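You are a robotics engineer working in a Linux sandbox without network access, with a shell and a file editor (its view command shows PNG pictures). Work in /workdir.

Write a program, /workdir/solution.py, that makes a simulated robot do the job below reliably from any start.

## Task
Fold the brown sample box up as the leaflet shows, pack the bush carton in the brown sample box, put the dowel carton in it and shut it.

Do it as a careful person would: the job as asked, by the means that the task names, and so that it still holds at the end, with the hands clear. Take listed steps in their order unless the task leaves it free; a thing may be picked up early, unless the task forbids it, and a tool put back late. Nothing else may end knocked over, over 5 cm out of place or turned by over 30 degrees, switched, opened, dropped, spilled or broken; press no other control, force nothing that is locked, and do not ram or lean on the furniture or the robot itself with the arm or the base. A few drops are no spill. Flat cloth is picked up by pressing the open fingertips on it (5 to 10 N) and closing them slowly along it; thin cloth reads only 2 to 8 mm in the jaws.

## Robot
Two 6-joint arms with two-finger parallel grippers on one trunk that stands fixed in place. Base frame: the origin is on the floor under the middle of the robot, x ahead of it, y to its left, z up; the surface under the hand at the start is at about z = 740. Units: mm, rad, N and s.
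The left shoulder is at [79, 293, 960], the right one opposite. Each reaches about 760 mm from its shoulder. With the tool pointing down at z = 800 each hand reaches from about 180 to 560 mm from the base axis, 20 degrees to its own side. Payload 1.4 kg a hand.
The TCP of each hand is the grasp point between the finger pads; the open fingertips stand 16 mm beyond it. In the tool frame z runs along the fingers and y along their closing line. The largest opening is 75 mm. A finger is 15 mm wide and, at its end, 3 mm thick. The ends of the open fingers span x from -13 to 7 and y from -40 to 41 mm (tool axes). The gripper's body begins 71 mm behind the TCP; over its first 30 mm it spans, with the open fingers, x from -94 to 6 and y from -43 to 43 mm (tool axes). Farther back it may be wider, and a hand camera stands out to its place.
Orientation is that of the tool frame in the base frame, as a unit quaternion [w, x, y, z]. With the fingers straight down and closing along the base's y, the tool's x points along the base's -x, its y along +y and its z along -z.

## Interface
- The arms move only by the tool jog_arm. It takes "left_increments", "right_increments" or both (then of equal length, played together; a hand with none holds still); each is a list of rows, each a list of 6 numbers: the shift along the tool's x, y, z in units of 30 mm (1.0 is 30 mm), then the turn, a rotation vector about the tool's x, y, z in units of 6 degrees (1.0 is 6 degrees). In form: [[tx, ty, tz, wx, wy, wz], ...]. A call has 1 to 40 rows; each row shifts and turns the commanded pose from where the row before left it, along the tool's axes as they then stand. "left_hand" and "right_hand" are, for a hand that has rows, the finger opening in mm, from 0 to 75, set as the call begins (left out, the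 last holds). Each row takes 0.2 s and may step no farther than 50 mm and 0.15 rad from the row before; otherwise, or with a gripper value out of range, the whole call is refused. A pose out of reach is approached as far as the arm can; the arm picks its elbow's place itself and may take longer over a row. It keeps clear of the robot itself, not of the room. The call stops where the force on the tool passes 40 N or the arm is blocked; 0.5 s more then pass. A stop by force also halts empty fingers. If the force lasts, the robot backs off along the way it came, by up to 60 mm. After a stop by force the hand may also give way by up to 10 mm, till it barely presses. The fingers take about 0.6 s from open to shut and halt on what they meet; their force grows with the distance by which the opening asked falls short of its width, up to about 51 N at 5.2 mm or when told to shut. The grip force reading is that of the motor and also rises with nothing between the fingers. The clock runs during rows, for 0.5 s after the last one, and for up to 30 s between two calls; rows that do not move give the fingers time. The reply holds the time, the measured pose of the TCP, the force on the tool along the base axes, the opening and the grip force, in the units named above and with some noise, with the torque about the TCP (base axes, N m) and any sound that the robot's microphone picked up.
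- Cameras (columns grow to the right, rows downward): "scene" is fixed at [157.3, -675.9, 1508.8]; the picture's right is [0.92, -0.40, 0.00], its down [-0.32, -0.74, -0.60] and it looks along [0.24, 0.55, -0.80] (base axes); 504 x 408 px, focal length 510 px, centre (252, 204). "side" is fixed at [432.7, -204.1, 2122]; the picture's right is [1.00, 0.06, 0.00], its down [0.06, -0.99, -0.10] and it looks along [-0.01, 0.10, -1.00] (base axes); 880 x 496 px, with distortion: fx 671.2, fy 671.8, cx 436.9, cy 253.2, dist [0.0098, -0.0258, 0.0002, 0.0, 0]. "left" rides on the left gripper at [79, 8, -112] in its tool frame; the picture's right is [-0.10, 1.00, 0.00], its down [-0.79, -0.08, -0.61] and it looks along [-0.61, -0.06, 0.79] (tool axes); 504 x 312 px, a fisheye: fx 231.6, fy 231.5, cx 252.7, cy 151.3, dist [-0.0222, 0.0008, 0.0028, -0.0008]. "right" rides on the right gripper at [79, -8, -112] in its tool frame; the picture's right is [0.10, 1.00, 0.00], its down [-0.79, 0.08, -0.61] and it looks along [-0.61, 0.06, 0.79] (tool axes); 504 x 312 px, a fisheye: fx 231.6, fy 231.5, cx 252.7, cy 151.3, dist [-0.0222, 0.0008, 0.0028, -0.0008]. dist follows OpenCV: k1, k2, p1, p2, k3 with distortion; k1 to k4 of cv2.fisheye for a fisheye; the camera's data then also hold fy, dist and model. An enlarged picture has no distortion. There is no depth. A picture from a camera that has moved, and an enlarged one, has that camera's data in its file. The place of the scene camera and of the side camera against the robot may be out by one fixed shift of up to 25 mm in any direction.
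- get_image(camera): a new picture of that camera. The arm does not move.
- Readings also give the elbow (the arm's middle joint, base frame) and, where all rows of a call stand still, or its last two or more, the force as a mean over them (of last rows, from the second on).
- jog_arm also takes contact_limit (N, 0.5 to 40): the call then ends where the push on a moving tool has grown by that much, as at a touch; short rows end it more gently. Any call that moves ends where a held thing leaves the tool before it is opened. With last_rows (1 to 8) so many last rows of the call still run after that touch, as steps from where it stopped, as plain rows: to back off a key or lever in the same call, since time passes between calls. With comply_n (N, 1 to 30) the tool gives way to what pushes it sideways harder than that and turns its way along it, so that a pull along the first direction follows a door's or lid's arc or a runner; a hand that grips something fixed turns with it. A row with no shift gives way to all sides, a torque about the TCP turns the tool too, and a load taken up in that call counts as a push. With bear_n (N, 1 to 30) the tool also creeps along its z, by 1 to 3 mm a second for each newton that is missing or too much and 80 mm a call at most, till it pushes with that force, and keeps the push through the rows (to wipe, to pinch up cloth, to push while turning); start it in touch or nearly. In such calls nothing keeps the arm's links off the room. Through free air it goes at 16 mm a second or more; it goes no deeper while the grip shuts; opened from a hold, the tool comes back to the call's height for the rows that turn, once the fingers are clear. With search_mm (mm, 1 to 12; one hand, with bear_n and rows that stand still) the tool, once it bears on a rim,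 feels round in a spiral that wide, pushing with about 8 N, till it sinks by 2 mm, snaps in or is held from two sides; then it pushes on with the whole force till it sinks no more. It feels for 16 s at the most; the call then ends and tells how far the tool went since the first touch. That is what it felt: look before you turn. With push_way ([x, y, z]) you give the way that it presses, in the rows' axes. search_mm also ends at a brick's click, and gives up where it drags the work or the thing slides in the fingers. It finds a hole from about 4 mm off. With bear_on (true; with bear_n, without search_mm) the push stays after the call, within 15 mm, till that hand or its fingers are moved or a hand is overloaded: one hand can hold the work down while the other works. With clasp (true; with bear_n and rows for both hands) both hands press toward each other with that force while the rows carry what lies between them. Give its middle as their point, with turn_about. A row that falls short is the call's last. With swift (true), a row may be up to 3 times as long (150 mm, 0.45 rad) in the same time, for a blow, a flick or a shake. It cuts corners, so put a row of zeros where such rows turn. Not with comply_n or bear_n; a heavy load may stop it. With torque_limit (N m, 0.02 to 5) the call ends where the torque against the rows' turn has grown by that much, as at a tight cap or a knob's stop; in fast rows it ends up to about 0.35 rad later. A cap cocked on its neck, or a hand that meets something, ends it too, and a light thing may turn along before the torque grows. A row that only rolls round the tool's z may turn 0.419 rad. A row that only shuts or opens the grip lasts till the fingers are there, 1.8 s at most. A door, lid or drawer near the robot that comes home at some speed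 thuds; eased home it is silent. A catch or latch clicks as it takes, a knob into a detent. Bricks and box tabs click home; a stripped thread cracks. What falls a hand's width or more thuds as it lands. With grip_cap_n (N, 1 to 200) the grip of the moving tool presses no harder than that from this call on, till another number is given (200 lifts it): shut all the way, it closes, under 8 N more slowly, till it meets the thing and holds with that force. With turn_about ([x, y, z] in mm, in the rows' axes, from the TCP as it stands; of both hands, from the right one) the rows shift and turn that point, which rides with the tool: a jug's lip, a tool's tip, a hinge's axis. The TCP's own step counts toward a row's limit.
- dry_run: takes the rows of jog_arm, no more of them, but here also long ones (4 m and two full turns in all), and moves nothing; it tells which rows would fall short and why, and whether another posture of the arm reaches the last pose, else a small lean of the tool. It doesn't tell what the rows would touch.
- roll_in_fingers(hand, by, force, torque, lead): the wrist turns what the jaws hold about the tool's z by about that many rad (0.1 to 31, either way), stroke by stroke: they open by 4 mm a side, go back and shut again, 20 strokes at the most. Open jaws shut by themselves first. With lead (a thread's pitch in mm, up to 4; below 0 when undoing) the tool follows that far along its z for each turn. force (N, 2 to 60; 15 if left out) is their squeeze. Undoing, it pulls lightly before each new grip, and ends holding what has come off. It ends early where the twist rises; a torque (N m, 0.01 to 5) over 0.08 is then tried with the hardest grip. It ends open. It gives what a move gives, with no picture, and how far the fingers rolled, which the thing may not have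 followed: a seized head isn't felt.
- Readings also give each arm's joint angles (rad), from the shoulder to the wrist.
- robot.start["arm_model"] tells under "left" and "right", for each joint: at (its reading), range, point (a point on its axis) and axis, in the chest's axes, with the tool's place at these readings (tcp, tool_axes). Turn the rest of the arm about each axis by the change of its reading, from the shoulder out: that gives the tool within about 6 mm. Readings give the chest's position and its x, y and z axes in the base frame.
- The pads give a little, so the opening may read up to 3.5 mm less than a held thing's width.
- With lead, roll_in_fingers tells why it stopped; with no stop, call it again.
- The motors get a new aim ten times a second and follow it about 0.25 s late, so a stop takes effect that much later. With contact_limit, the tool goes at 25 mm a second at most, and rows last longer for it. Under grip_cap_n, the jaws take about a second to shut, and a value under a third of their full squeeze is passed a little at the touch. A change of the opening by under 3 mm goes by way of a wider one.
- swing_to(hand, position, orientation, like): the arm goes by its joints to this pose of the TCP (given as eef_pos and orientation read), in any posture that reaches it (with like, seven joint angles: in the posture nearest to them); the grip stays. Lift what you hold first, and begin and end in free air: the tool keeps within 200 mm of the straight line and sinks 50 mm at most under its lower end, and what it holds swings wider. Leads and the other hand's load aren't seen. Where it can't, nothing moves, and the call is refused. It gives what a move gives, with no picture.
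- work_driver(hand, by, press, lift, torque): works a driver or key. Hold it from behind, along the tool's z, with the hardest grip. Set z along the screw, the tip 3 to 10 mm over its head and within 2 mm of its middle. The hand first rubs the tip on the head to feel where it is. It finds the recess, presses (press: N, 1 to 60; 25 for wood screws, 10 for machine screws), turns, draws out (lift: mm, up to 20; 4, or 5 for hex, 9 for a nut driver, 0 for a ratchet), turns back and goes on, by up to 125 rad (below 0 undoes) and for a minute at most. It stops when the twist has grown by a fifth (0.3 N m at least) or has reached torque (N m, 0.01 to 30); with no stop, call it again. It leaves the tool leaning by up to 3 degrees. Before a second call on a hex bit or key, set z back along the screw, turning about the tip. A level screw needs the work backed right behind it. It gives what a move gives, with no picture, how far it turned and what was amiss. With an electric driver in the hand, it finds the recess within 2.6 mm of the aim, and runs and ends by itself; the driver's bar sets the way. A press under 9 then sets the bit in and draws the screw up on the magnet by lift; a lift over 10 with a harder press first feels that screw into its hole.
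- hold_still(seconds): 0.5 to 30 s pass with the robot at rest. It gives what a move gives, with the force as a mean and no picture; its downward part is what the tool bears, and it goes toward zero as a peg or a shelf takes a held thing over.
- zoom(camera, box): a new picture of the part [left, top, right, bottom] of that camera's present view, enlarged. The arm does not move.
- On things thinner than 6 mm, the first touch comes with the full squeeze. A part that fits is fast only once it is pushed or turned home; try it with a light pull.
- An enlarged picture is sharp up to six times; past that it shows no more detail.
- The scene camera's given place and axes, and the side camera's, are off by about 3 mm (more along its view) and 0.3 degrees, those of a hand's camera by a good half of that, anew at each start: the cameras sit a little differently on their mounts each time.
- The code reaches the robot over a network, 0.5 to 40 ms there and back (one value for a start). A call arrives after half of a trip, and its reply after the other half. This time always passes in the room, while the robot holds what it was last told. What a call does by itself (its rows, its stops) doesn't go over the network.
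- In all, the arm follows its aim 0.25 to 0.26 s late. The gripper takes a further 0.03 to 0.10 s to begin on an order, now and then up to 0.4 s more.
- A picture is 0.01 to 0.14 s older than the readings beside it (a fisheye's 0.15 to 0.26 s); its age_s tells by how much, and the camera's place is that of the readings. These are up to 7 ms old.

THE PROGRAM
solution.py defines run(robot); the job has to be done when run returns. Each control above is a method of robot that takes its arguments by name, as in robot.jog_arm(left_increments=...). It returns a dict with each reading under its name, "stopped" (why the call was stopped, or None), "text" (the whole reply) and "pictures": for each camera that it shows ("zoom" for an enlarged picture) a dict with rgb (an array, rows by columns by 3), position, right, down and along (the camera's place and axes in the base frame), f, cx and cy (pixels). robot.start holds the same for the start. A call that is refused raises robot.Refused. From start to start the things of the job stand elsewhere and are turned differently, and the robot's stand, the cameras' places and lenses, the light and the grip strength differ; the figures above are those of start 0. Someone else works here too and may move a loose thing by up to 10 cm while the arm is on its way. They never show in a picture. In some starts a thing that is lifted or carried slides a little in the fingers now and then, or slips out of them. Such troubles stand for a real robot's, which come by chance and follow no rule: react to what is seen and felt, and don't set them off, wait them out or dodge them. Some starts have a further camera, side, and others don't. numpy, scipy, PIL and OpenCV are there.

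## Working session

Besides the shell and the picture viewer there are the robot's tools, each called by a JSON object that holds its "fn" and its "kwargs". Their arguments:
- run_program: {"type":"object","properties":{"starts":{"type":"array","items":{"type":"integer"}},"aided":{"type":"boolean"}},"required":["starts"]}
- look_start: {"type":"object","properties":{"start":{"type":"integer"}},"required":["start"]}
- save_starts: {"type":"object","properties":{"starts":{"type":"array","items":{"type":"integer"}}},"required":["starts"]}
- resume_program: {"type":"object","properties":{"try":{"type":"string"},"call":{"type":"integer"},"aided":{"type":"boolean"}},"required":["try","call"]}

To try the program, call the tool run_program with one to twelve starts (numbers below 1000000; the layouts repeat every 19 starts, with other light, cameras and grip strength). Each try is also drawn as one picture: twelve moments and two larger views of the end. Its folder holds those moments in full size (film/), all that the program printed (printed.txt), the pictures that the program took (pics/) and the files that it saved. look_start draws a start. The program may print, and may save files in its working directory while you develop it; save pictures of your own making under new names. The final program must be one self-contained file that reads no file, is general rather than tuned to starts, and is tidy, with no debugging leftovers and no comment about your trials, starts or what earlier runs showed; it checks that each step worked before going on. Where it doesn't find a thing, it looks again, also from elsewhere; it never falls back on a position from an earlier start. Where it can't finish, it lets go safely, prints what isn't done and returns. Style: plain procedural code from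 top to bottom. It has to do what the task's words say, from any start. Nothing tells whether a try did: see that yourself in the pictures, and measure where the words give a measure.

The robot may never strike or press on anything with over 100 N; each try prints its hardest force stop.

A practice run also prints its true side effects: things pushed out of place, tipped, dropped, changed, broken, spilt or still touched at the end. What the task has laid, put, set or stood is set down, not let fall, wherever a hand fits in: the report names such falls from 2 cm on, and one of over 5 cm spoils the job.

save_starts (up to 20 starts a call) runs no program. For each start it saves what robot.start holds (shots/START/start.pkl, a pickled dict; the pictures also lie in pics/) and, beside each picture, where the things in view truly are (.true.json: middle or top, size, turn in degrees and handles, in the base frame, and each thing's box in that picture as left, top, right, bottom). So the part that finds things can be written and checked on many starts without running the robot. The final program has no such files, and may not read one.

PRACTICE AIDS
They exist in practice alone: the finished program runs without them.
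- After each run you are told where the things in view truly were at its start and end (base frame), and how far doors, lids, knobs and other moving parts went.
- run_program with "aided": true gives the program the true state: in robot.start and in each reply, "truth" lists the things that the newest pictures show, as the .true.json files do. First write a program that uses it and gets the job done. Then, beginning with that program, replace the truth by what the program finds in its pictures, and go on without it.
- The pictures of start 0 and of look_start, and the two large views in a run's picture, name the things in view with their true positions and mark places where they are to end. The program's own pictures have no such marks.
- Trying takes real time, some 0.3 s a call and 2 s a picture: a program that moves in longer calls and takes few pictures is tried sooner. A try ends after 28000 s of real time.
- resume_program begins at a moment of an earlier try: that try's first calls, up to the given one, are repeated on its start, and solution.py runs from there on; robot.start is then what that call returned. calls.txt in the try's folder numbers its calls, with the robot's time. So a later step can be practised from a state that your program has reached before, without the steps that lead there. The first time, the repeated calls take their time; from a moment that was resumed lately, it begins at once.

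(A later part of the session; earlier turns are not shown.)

```bash
cd /workdir; wc -l dev/parts/*.py; ls runs | tail -8
```

```text
  433 dev/parts/a_base.py
  232 dev/parts/b_vision.py
  359 dev/parts/c_setup.py
  300 dev/parts/d_fold.py
  183 dev/parts/e_shut.py
    6 dev/parts/z_run.py
 1513 total
068_start3
068_start4
068_start6
068_start8
069_start3
069_start4
069_start6
069_start8
```

```bash
cd /workdir; cat dev/parts/a_base.py
```

```text
"""Fold the brown sample box, pack the bush carton and the dowel carton in it, and shut it.

Lengths are in mm, forces in N, hinge and tool angles in degrees, joint angles in rad.
The box frame lies on the table under the middle of the base: +y toward the lid, +x toward the robot.
The steps are written for a lid that points to the robot's right. If it points to the left, readings
and orders are mirrored (S.side = -1), so that the hands swap their parts.
"""
import re
from itertools import accumulate
from types import SimpleNamespace

import cv2
import numpy as np
from scipy.optimize import least_squares
from scipy.spatial.transform import Rotation

S = SimpleNamespace()
TABLE = 740
HANDS = ('left', 'right')
OTHER = {'left': 'right', 'right': 'left'}
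JOINTS = [0, 1, 3, 4, 5, 6]
STIFFNESS = np.array([80, 80, 80, 10, 10, 10.0])
TIP = (0, 0, 16)
FULL_GRIP = 200

# Spread of an arm's errors: joint zeros, place of its foot, sag, place and turn of its camera.
ARM_SPREAD = np.r_[[.015] * 3, [.045] * 3, [15] * 3, .0003, .001, .001, [.005] * 3, [1.5] * 3, [.003] * 3]

CARTONS = {'bush': (85, 48, 17), 'dowel': (75, 46, 17)}
SIDE = np.array([(91.5, -73.8), (146.8, -73.8), (146.8, 73.8), (91.5, 73.8)])
EAR = np.array([(94.6, 73.3), (144.8, 73.3), (144.8, 112.5), (135, 133.2), (94.6, 133.2)])
WING = np.array([(87, 138.2), (93.5, 139.8), (100.5, 143.3), (109, 150), (117, 158.3), (126, 172.5),
                 (134.2, 189.5), (134.2, 249.6), (87, 268.3)])


def whole(half):
    """The outline whose half at +x is given."""
    return np.r_[half, np.array(half)[::-1] * (-1, 1)]


# The blank. name: (panel it hangs on, point on the crease, direction of the crease, outline)
PANELS = {
    'base': (None, (0, 0), (1, 0), whole([(91.5, -76.5), (91.5, 76.5)])),
    'near side': ('base', (91.5, 0), (0, -1), SIDE),
    'far side': ('base', (-91.5, 0), (0, 1), SIDE[::-1] * (-1, 1)),
    'near front ear': ('near side', (0, -73.3), (-1, 0), EAR[::-1] * (1, -1)),
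    'far front ear': ('far side', (0, -73.3), (-1, 0), -EAR),
    'near back ear': ('near side', (0, 73.3), (1, 0), EAR),
    'far back ear': ('far side', (0, 73.3), (1, 0), EAR[::-1] * (-1, 1)),
    'front': ('base', (0, -76.5), (-1, 0), whole([(92.8, -132.2), (92.8, -76.5)])),
    'top': ('front', (0, -131.5), (-1, 0), whole([(88.7, -138.4), (88.7, -131.5)])),
    'inner': ('top', (0, -138.4), (-1, 0), whole([(33, -192.1), (34.7, -195), (65.8, -195), (67.5, -192.1),
                                                  (86, -192.1), (88.6, -138.4)])),
    'back': ('base', (0, 76.5), (1, 0), whole([(91.5, 76.5), (91.5, 132.2)])),
    'lid': ('back', (0, 131.7), (1, 0), whole([(87.7, 131.7), (87.7, 275)])),
    'near wing': ('lid', (87, 0), (0, -1), WING),
    'far wing': ('lid', (-87, 0), (0, 1), WING[::-1] * (-1, 1)),
    'flap': ('lid', (0, 274.8), (1, 0), whole([(82.3, 274.8), (70.3, 321.5)])),
}


# ---------------------------------------------------------------- geometry

def pose(R=np.eye(3), p=(0, 0, 0)):
    T = np.eye(4)
    T[:3, :3], T[:3, 3] = R, p
    return T


def rot(vector):
    return cv2.Rodrigues(np.asarray(vector, float))[0]


def spin(x=0, y=0, z=0):
    return rot(np.radians([x, y, z]))


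def rotvec(R):
    v = np.array([R[2, 1] - R[1, 2], R[0, 2] - R[2, 0], R[1, 0] - R[0, 1]]) / 2
    sine = np.linalg.norm(v)
    return v * np.arctan2(sine, (R[0, 0] + R[1, 1] + R[2, 2] - 1) / 2) / max(sine, 1e-12)


def inv(T):
    return pose(T[:3, :3].T, -T[:3, :3].T @ T[:3, 3])


def apply(T, points):
    return np.asarray(points, float) @ T[:3, :3].T + T[:3, 3]


def difference(A, B):
    """Shift and turn from pose A to pose B, in the axes of A."""
    D = inv(A) @ B
    return np.r_[D[:3, 3], rotvec(D[:3, :3])]


def between(A, B, t):
    d = difference(A, B) * t
    return A @ pose(rot(d[3:]), d[:3])


def raised(T, height):
    return pose(p=(0, 0, height)) @ T


def on_table(x, y, yaw):
    return pose(spin(z=yaw), (x, y, TABLE))


def place_of(T):
    return np.array([T[0, 3], T[1, 3], np.degrees(np.arctan2(T[1, 0], T[0, 0])) % 360])


def hinge(axis, point, degrees):
    R = rot(np.radians(degrees) * np.asarray(axis))
    return pose(R, point - R @ point)


def panel_frames(angles):
    frames = {None: np.eye(4)}
    for name, (parent, point, axis, _) in PANELS.items():
        frames[name] = frames[parent]
        if angles.get(name):
            frames[name] = frames[parent] @ hinge((*axis, 0), (*point, 1.5), angles[name])
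    return frames


def facing(azimuth, pitch=0, roll=0):
    """Fingers down and the camera toward this azimuth; with pitch > 0 the fingertips lead that way."""
    return spin(z=azimuth) @ spin(y=-pitch) @ spin(x=roll) @ np.diag([1, -1, -1])


def at(R, point, tip=TIP):
    """The tool pose that brings this point of the tool to that place."""
    return pose(R, point - R @ tip)


def push(T, force=(0, 0, 0), tip=TIP):
    """A waypoint: a tool pose, and the force (base axes) to exert at a point of the tool."""
    return T, np.r_[force, np.cross(T[:3, :3] @ tip, force) / 1000]


# ---------------------------------------------------------------- the arms

def real(hand):
    return hand if S.side > 0 else OTHER[hand]


def mirrored(T):
    M = np.diag([1, S.side, 1, 1])
    return M @ T @ M


def reading(hand, name):
    return S.reply[f'{real(hand)}_{name}']


def read_pose(hand):
    R = Rotation.from_quat(np.roll(reading(hand, 'orientation'), -1)).as_matrix()
    return mirrored(pose(R, reading(hand, 'eef_pos')))


def load_arms(side):
    S.side = side
    S.arm, S.error, S.command, S.goal, S.joints, S.bias, S.settled = ({} for _ in range(7))
    for hand in HANDS:
        model = S.start['arm_model'][real(hand)]
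        chest = np.array(S.start['chest position'])
        points = (np.array(model['point'])[JOINTS] + chest) * (1, side, 1)
        axes = np.array(model['axis'])[JOINTS] * (side, 1, side)
        axes /= np.linalg.norm(axes, axis=1, keepdims=True)
        twists = np.zeros((6, 4, 4))
        twists[:, :3, :3] = np.cross(np.eye(3), axes[:, None])
        twists[:, :3, 3] = np.cross(points, axes)
        u, _, vt = np.linalg.svd(np.array(model['tool_axes']).T)
        low, high = np.array(model['range'])[JOINTS].T
        S.arm[hand] = SimpleNamespace(at=np.array(model['at'])[JOINTS], low=low, high=high, points=points,
                                      axes=axes, twists=twists, tool=mirrored(pose(u @ vt, model['tcp'] + chest)))
        S.error[hand] = np.zeros(21)
        restart(hand)


def forward(hand, q):
    """Tool pose, points on the joint axes, and the axes, by the robot's own model."""
    arm = S.arm[hand]
    d = (q - arm.at)[:, None, None]
    steps = np.eye(4) + np.sin(d) * arm.twists + (1 - np.cos(d)) * (arm.twists @ arm.twists)
    F = np.array(list(accumulate(steps, np.matmul)))
    R = F[:, :3, :3]
    return F[-1] @ arm.tool, (R @ arm.points[..., None])[..., 0] + F[:, :3, 3], (R @ arm.axes[..., None])[..., 0]


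def jacobian(T, points, axes):
    return np.c_[np.cross(axes, T[:3, 3] - points), axes].T


def inverse(hand, goal, q):
    arm = S.arm[hand]
    weight = np.array([1, 1, 1, 200, 200, 200])
    for _ in range(40):
        T, points, axes = forward(hand, q)
        miss = weight * np.r_[goal[:3, 3] - T[:3, 3], rotvec(goal[:3, :3] @ T[:3, :3].T)]
        if np.linalg.norm(miss) < 0.05:
            break
        J = weight[:, None] * jacobian(T, points, axes)
        d = np.linalg.solve(J.T @ J + 25 * np.eye(6), J.T @ miss)
        q = q + d * min(1, 0.5 / abs(d).max())
        q[[2, 4]] = np.clip(q, arm.low, arm.high)[[2, 4]]
        q[5] = (q[5] + np.pi) % (2 * np.pi) - np.pi
    return q, np.linalg.norm(miss)


def gravity(hand, q):
    """The torque that the arm's own weight puts on each joint."""
    T, points, axes = forward(hand, q)
    centres = np.r_[(points[1:5] + points[2:]) / 2, [apply(T, (-40, 0, -90))]]
    weights = np.triu(np.ones((6, 5)), -1) * (1.47, 0.98, 0.47, 0.4, 0.55) * 9.81
    lever = weights @ centres - weights.sum(1, keepdims=True) * points
    return (lever[:, 0] * axes[:, 1] - lever[:, 1] * axes[:, 0]) / 1000


def true_pose(hand, q, error=None):
    """Where the tool really is at these joint readings."""
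    e = S.error[hand] if error is None else error
    return pose(p=e[6:9]) @ forward(hand, q + e[:6] + e[9:15] * gravity(hand, q))[0]


def solve(hand, goal, q):
    """Joint readings at which the tool really is at the goal, and by how much it falls short."""
    e, arm = S.error[hand], S.arm[hand]
    q, miss = inverse(hand, pose(p=-e[6:9]) @ goal, q + e[:6])
    q = q - e[:6] - e[9:15] * gravity(hand, q - e[:6])
    return q, miss + 200 * abs(q - np.clip(q, arm.low, arm.high)).sum()


def read_joints(hand):
    return inverse(hand, read_pose(hand), np.array(reading(hand, 'joint angles'))[JOINTS])[0]


def where(hand):
    return true_pose(hand, read_joints(hand))


def restart(hand):
    """Go on from the measured pose, as the robot does after a stop."""
    S.command[hand], S.joints[hand] = read_pose(hand), read_joints(hand)
    S.goal[hand], S.bias[hand], S.settled[hand] = push(where(hand)), np.zeros(6), 0


def settle(hand):
    """The robot's commanded pose is not told, but in free air the readings scatter round it."""
    S.settled[hand] += 1
    S.command[hand] = between(S.command[hand], read_pose(hand), max(1 / S.settled[hand], 0.15))


def give(hand, q, wrench):
    """How far beyond q the soft joints must be sent so that the tool exerts this wrench."""
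    return jacobian(*forward(hand, q)).T @ (wrench / (1000, 1000, 1000, 1, 1, 1)) / STIFFNESS


def trim(hand, share=1.0):
    """Add what the joints still lack to the orders that follow."""
    S.bias[hand] = S.bias[hand] + share * (S.joints[hand] - read_joints(hand))


def pieces(A, B, step, turn):
    d = difference(A, B)
    return int(np.ceil(max(1, np.linalg.norm(d[:3]) / step, np.degrees(np.linalg.norm(d[3:])) / turn)))


def waypoints(path):
    return [w if isinstance(w, tuple) else push(w) for w in (path if isinstance(path, list) else [path])]


def refined(hand, path, step, turn):
    (A, a), rows = S.goal[hand], []
    for B, b in waypoints(path):
        n = max(pieces(A, B, step, turn), int(np.ceil(np.linalg.norm((b - a)[:3]) / 2)))
        rows += [(between(A, B, t), a + (b - a) * t) for t in np.arange(1, n + 1) / n]
        A, a = B, b
    return rows


def plan_rows(ways, slack):
    """For each row: its waypoint's number, and each hand's increments, command and joints."""
    rows, command, joints = [], dict(S.command), dict(S.joints)
    for k, goals in enumerate(zip(*ways.values())):
        aims = {}
        for hand, (T, wrench) in zip(ways, goals):
            joints[hand], miss = solve(hand, T, joints[hand])
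            if miss > slack:
                raise RuntimeError(f'the {real(hand)} hand cannot reach its goal')
            q = joints[hand] + give(hand, joints[hand], wrench) + S.bias[hand]
            aims[hand] = forward(hand, np.clip(q, S.arm[hand].low + 0.01, S.arm[hand].high - 0.01))[0]
        for left in range(max(pieces(command[hand], aims[hand], 48, 8.4) for hand in ways), 0, -1):
            row = {}
            for hand in ways:
                T = between(command[hand], aims[hand], 1 / left)
                d = difference(mirrored(command[hand]), mirrored(T))
                row[hand] = (np.r_[d[:3] / 30, np.degrees(d[3:]) / 6].tolist(), T, joints[hand])
                command[hand] = T
            rows.append((k, row))
    return rows


def play(ways, options, slack):
    """Send the rows. Where the robot stops, return the waypoint's number and the reason."""
    rows = plan_rows(ways, slack)
    for first in range(0, len(rows), 40):
        part = rows[first:first + 40]
        orders = {f'{real(hand)}_increments': [row[hand][0] for _, row in part] for hand in ways}
        S.reply = S.robot.jog_arm(**orders, **options)
        k, row = part[-1]
        for hand in ways:
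            (_, S.command[hand], S.joints[hand]), S.goal[hand] = row[hand], ways[hand][k]
        if S.reply['stopped']:
            number = re.search(r'row (\d+)', S.reply['stopped'])
            return part[min(int(number[1]), len(part)) - 1 if number else -1][0], S.reply['stopped']
        if 'out of reach' in S.reply['text']:
            return k, 'a row fell short'
    return None


def take_stop(reason):
    """After a stop both arms go on from where they are. Card that slides in the fingers stops them harmlessly."""
    bias = dict(S.bias)
    for hand in HANDS:
        restart(hand)
    if 'left the tool' not in reason:
        raise RuntimeError(reason)
    S.bias = bias


def move(paths, grip=None, cap=None, step=25, turn=7, still=0, slack=3):
    """Move each hand through its waypoints; the fingers begin to move as the call begins."""
    ways = {hand: refined(hand, path, step, turn) for hand, path in paths.items()}
    options = {f'{real(hand)}_hand': float(np.clip(w, 0, 75)) for hand, w in (grip or {}).items()}
    if cap:
        options['grip_cap_n'] = cap
    for _ in range(4):
        n = max(map(len, ways.values())) + still
        ways = {hand: way + way[-1:] * (n - len(way)) for hand, way in ways.items()}
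        stop = play(ways, options, slack)
        if not stop:
            return
        ways = {hand: ways[hand][stop[0]:] if hand in ways else [S.goal[hand]] for hand in HANDS}
        still = 0
        take_stop(stop[1])
    raise RuntimeError(stop[1])


def fingers(hand, width, cap=None):
    """Open or shut the fingers with the arms at rest."""
    orders = {f'{real(hand)}_increments': [[0] * 6], f'{real(hand)}_hand': float(np.clip(width, 0, 75))}
    S.reply = S.robot.jog_arm(**orders, **({'grip_cap_n': cap} if cap else {}))
    if S.reply['stopped']:
        goals = dict(S.goal)
        take_stop(S.reply['stopped'])
        move(goals)


def wait(seconds):
    S.reply = S.robot.hold_still(seconds=seconds)


def travel(goals, grip=None, still=0):
    """Through free air by the joints, never under the straight line's height, with the grip cap lifted."""
    paths = {}
    for hand, goal in goals.items():
        q0, z0 = S.joints[hand], S.goal[hand][0][2, 3]
        q1 = solve(hand, goal, solve(hand, goal, q0)[0])[0]
        n = int(np.ceil(abs(q1 - q0).max() / 0.12))
        poses = [(true_pose(hand, q0 + (q1 - q0) * k / n), z0 + (goal[2, 3] - z0) * k / n) for k in range(1, n)]
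        paths[hand] = [raised(T, max(0, z - T[2, 3])) for T, z in poses] + [goal]
    move(paths, grip, FULL_GRIP if grip else None, step=45, turn=8.2, still=still, slack=12)
    for hand in goals:
        settle(hand)


def homeward(hand, point):
    """The azimuth from this point to the hand's shoulder."""
    d = S.arm[hand].points[0] - point
    return np.degrees(np.arctan2(d[1], d[0]))


def span(hand, point):
    return np.linalg.norm((S.arm[hand].points[0] - point)[:2])


def leaning(hand, point, lean, twist=0):
    """Fingertips on this point, the hand leaning toward its shoulder."""
    return at(facing(homeward(hand, point), -lean) @ spin(z=-twist), point)


def spheres(hand, q):
    """Centres and radii of spheres round the gripper's body, its camera and the arm."""
    T, points, _ = forward(hand, q)
    body = [(x, y, -86, 16) for x in (-79, -56, -32, -9) for y in (-28, 0, 28)]
    body += [(-45, 0, z, 32) for z in (-125, -145, -165)] + [(84, 0, -118, 22)]
    body = np.array(body + [(x, 0, -123, 10) for x in range(0, 70, 15)], float)
    links = np.r_[np.linspace(points[4], points[3], 4), np.linspace(points[3], points[2], 9)]
    return np.r_[apply(T, body[:, :3]), links], np.r_[body[:, 3], [42] * 4, [34] * 9]


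def margin(hand, path, alone=False):
    """About how many mm there are to spare on these waypoints: to joint limits, robot, table and other hand."""
    arm, q, spare = S.arm[hand], S.joints[hand], []
    others, their_radii = spheres(OTHER[hand], S.joints[OTHER[hand]])
    for T, wrench in waypoints(path):
        q, miss = solve(hand, T, solve(hand, T, q)[0])
        if miss > 1:
            return -100 - miss
        sent = q + give(hand, q, wrench)
        centres, radii = spheres(hand, sent)
        beside_trunk = abs(centres[:, 2] - 830) < 40 + radii
        spare += [200 * min(*(np.minimum(q, sent) - arm.low), *(arm.high - np.maximum(q, sent))) - 10,
                  np.min((centres[:, 0] - radii)[beside_trunk], initial=999) - 190]
        centres, radii = spheres(hand, q)
        spare.append((centres[:, 2] - radii).min() - TABLE + 5)
        if not alone:
            spare.append((np.linalg.norm(centres[:, None] - others, axis=2) - radii[:, None] - their_radii).min() - 28)
    return min(spare)


def choose(hand, path, options, enough=8, alone=False):
    """The first of the options whose path(*option) has enough margin, else the best; and that margin."""
    tried = []
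    for option in options:
        tried.append((margin(hand, path(*option), alone), option))
        if tried[-1][0] >= enough:
            break
    return max(tried, key=lambda t: t[0])[::-1]
```

```bash
cd /workdir; cat dev/parts/b_vision.py
```

```text
# ---------------------------------------------------------------- seeing

def snap(hand):
    """A picture of the hand's camera. tint is 0 for grey and 0.5 for card; each carton's paint is 1 in its own map."""
    lens = S.robot.get_image(camera=real(hand))['pictures'][real(hand)]
    rgb = cv2.GaussianBlur(lens['rgb'].astype('f4'), (0, 0), 0.7) + 6
    hues, light = np.log(rgb) @ np.float32([[1, -0.6], [0, 1], [-1, -0.4]]), rgb.mean(-1)
    tint, yellow = cv2.split(hues - S.grey.setdefault(real(hand), np.median(hues[light > np.median(light)], 0)))
    bright = light > 0.5 * np.percentile(light, 85)
    paint = {'bush': -tint / 0.8, 'dowel': np.minimum(yellow / 0.28, tint)}
    card = ((abs(tint - 0.52) < 0.27) & (yellow < 0.08)).astype('f4') - (bright & (abs(tint + 0.05) < 0.25))
    u, _, vt = np.linalg.svd(np.array([lens['right'], lens['down'], lens['along']]).T)
    mount = inv(read_pose(hand)) @ np.diag([1, S.side, 1, 1]) @ pose(u @ vt, lens['position'])
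    return SimpleNamespace(hand=hand, lens=lens, tint=tint, card=card, paint=paint, mount=mount,
                           joints=read_joints(hand))


def eye(view, error=None):
    e = S.error[view.hand] if error is None else error
    return true_pose(view.hand, view.joints, e) @ view.mount @ pose(rot(e[18:]), e[15:18])


def pixels(view, points):
    """Where points, given in the camera's frame, lie in its fisheye picture."""
    lens = view.lens
    r = np.hypot(points[..., 0], points[..., 1]) + 1e-9
    t = np.arctan2(r, points[..., 2])
    scale = t * np.polyval([*lens['dist'][::-1], 1], np.minimum(t * t, 2.5)) / r
    return points[..., :2] * scale[..., None] * (lens['f'], lens['fy']) + (lens['cx'] - 0.5, lens['cy'] - 0.5)


def sample(image, places):
    return cv2.remap(image, places.astype('f4'), None, cv2.INTER_LINEAR)


def onto_table(camera, points):
    """Where the rays from the camera through these points meet the table."""
    c = camera[:3, 3]
    return c[:2] + (points[..., :2] - c[:2]) * (c[2] - TABLE) / np.maximum(c[2] - points[..., 2:], 5)


def plan_view(view, image, centre, size, cell):
    """The picture as it falls on a square of the table; rows run along y."""
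    ticks = (np.arange(size) - size // 2) * cell
    x, y = np.meshgrid(centre[0] + ticks, centre[1] + ticks)
    return sample(image, pixels(view, apply(inv(eye(view)), np.stack([x, y, np.full(x.shape, TABLE)], -1))))


def rim(name):
    """Points along a panel's outline, in the middle of the card, and the outward direction at each."""
    points, outward = [], []
    outline = PANELS[name][3]
    for a, b in zip(outline, np.roll(outline, -1, 0)):
        n = int(np.ceil(np.linalg.norm(b - a) / 5))
        points += [(*p, 1.5) for p in np.linspace(a, b, n, endpoint=False)]
        outward += [(0, 0, 0)] + [np.r_[b[1] - a[1], a[0] - b[0], 0] / np.linalg.norm(b - a)] * (n - 1)
    return np.array(points), np.array(outward)


RIMS = {name: rim(name) for name in PANELS}


def silhouette(project, angles, shape):
    """The box drawn with a function that takes points of the box frame to pixels."""
    mask = np.zeros(shape, 'f4')
    frames = panel_frames(angles)
    for name, (points, _) in RIMS.items():
        for face in project(apply(frames[name], points + [[(0, 0, -1.5)], [(0, 0, 1.5)]])):
            cv2.fillPoly(mask, [np.round(np.clip(face, -2000, 2000) * 8).astype('i4')], 1, shift=3)
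    return mask


def drawn(view, M, angles):
    """The silhouette in the picture, M being the box's pose in the camera's frame."""
    return silhouette(lambda p: pixels(view, apply(M, p)), angles, view.card.shape)


def agreement(view, M, angles):
    """The share of the box's silhouette that is card in the picture, less the share that is not."""
    inside = view.card[drawn(view, M, angles) > 0]
    return inside.sum() / (abs(inside).sum() + 200)


def search(view, place, angles, shift, turns):
    """The best match of the box's silhouette within this shift and these turns of a place."""
    cell, half, reach = 5, 75, int(shift / 5)
    seen = plan_view(view, view.card, place, 2 * (half + reach) + 1, cell)
    camera, found = eye(view), []
    for turn in turns:
        box = on_table(place[0], place[1], place[2] + turn)
        mask = silhouette(lambda p: (onto_table(camera, apply(box, p)) - place[:2]) / cell + half, angles,
                          (2 * half + 1,) * 2)
        scores = cv2.matchTemplate(seen, 2 * mask - cv2.dilate(mask, np.ones((11, 11))), cv2.TM_CCORR)
        _, score, _, spot = cv2.minMaxLoc(scores)
        found.append((score, *(place[:2] + (np.array(spot) - reach) * cell), place[2] + turn))
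    return np.array(max(found)[1:])


def find_edges(view, M, angles, reach):
    """For each panel: points of its outline, where the picture shows them, and the edge's normal there."""
    mask, frames, edges = drawn(view, M, angles), panel_frames(angles), {}
    steps = np.arange(-reach - 3, reach + 3.01, 0.5)
    for name, (points, outward) in RIMS.items():
        def place(p):
            return pixels(view, apply(M @ frames[name], p))
        middle = place(points)
        normal = (place(points + np.cross(outward, (0, 0, 1))) - middle)[:, ::-1] * (1, -1)
        normal *= np.sign(((place(points + outward) - middle) * normal).sum(1, keepdims=True))
        normal /= np.linalg.norm(normal, axis=1, keepdims=True) + 1e-9
        face = np.sign(((place(points + (0, 0, 1)) - middle) * normal).sum(1, keepdims=True))
        points = points + face * (0, 0, 1.5)
        line = place(points)[:, None] + normal[:, None] * steps[:, None]
        tint, card, model = (sample(image, line) for image in (view.tint, view.card, mask))
        drop = (tint[:, 3:-9] - tint[:, 9:-3]) * ((card[:, :-12] > 0.5) & (card[:, 12:] < -0.5))
        weight = (drop * np.exp(-(steps[6:-6] / reach) ** 2 / 2))
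        weight = drop ** 2 * (abs(np.arange(drop.shape[1]) - weight.argmax(1)[:, None]) <= 2)
        offset = weight @ steps[6:-6] / (weight.sum(1) + 1e-9)
        free = (model[:, (steps >= 2) & (steps <= 5)].max(1) < 0.5) & outward.any(1)
        good = free & (drop.max(1) > 0.2) & (abs(offset) < reach - 0.5)
        if good.any():
            edges[name] = points[good], (place(points) + normal * offset[:, None])[good], normal[good]
    return edges


def fit_edges(view, model, spread, reaches):
    """Fit the unknowns of model(x) -> (box in the camera's frame, angles) to the edges in the picture."""
    x = np.zeros(len(spread))
    for reach in reaches:
        edges = find_edges(view, *model(x * spread), reach)

        def misses(x):
            M, angles = model(x * spread)
            frames = panel_frames(angles)
            return np.concatenate([((pixels(view, apply(M @ frames[name], p)) - seen) * normal).sum(1)
                                   for name, (p, seen, normal) in edges.items()] + [x])
        fit = least_squares(misses, x, loss='soft_l1', f_scale=reach / 8, max_nfev=8)
        x = fit.x
    count = (abs(fit.fun[:-len(x)]) < 1).sum()
    covariance = np.linalg.inv(fit.jac.T @ fit.jac + np.eye(len(x))) * np.outer(spread, spread)
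    return x * spread, covariance, count


def sighting(view, place):
    """The camera's pose in the flat blank's frame, its weights, and the number of edge points that fit."""
    rough = inv(on_table(*place)) @ eye(view)

    def model(x):
        return inv(rough @ pose(rot(x[3:]), x[:3])), {}
    x, covariance, count = fit_edges(view, model, np.array([25, 25, 25, 0.07, 0.07, 0.07]), (16, 10, 6, 3, 3))
    covariance += np.diag([0.4] * 3 + [0.002] * 3) ** 2
    return inv(model(x)[0]), np.linalg.cholesky(np.linalg.inv(covariance)).T, count


def calibrate(sets):
    """Fit both arms' errors to sets of sightings, each set with the blank in one place. Returns the last place."""
    middle = {hand: solve(hand, pose(facing(180), (350, y, 800)), S.joints[hand])[0]
              for hand, y in zip(HANDS, (200, -200))}

    def unpack(x):
        return (dict(zip(HANDS, x[:42].reshape(2, 21) * ARM_SPREAD)),
                x[42:].reshape(-1, 3) * (10, 10, 2) + [place for place, _ in sets])

    def misses(x):
        errors, places = unpack(x)
        parts = [x[:42], x[42:] / 5]
        for hand, q in middle.items():
            parts.append((true_pose(hand, q, errors[hand]) - forward(hand, q)[0])[:3, 3] / (4, 6, 3))
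        for place, (_, sightings) in zip(places, sets):
            parts += [weights @ difference(on_table(*place) @ camera, eye(view, errors[view.hand]))
                      for view, camera, weights in sightings]
        return np.concatenate(parts)
    fit = least_squares(misses, np.zeros(42 + 3 * len(sets)), max_nfev=10)
    fit = least_squares(misses, fit.x, loss='soft_l1', f_scale=2, max_nfev=6)
    S.error, places = unpack(fit.x)
    for hand in HANDS:
        S.goal[hand] = push(true_pose(hand, S.joints[hand]))
    return places[-1]


def measure_box(view, place, unsure):
    """The box's place and hinge angles that fit this picture, or None."""
    camera, angles = eye(view), dict(S.angles)
    M = inv(camera) @ on_table(*place)
    for name in unsure:
        def score(a):
            return (drawn(view, M, {**angles, name: a}) * view.card).sum() - 3 * abs(a - S.angles[name])
        angles[name] = max([angles[name], *range(0, 112, 6)], key=score)
    names = [name for name in PANELS if angles[name] or name in unsure]
    spread = np.r_[[0.4] * 3, [0.003] * 3, 15, 15, 4, [8 if name in unsure else 1.5 for name in names]]

    def model(x):
        return (inv(camera @ pose(rot(x[3:6]), x[:3])) @ on_table(*place + x[6:9]),
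                {**angles, **{name: angles[name] + d for name, d in zip(names, x[9:])}})
    x, _, count = fit_edges(view, model, spread, (10, 6, 3))
    if count >= 40 and agreement(view, *model(x)) > 0.85:
        return place + x[6:9], model(x)[1]
    return None


def look(hand, *unsure):
    """Find the box from where the hand is. The angles of the panels named may be far from what is expected."""
    view = snap(hand)
    for shift, turns in ((25, (0, -3, 3)), (130, range(-36, 37, 4))):
        found = measure_box(view, search(view, S.place, S.angles, shift, turns), unsure)
        if found:
            S.place, S.angles = found
            return True
    return False


def find_carton(view, name, centre, radius, misfit):
    """The carton's place on the table within this radius of a point, or None. misfit is an angle of view."""
    cell, camera = radius / 120, eye(view)
    paint = plan_view(view, view.paint[name], centre, 241, cell)
    blobs = [cv2.morphologyEx(np.uint8(paint > level), cv2.MORPH_CLOSE, np.ones((5, 5))) for level in (0.36, 0.18)]
    corners = (np.indices((2, 2, 2)).reshape(3, -1).T - (0.5, 0.5, 0)) * CARTONS[name]
    turns = np.linspace(0, 2 * np.pi, 36, endpoint=False)
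    directions = np.array([np.cos(turns), np.sin(turns)])
    found = []
    for contour in [c for blob in blobs for c in cv2.findContours(blob, cv2.RETR_EXTERNAL, cv2.CHAIN_APPROX_NONE)[0]]:
        if 800 < cv2.contourArea(cv2.convexHull(contour)) * cell ** 2 < 12000:
            points = (contour[:, 0] - 120) * cell + centre[:2]
            extent = (points @ directions).max(0) + cell / 3

            def misses(place):
                return (onto_table(camera, apply(on_table(*place), corners)) @ directions).max(0) - extent
            for yaw in (0, 60, 120):
                fit = least_squares(misses, (*points.mean(0), yaw), loss='soft_l1', max_nfev=15)
                distance = np.linalg.norm((*fit.x[:2], TABLE) - camera[:3, 3])
                if fit.x[0] > 220:
                    found.append(((fit.fun.std() + abs(fit.fun.mean()) / 2) / distance, *fit.x))
    return np.array(min(found)[1:]) if found and min(found)[0] < misfit else None
```

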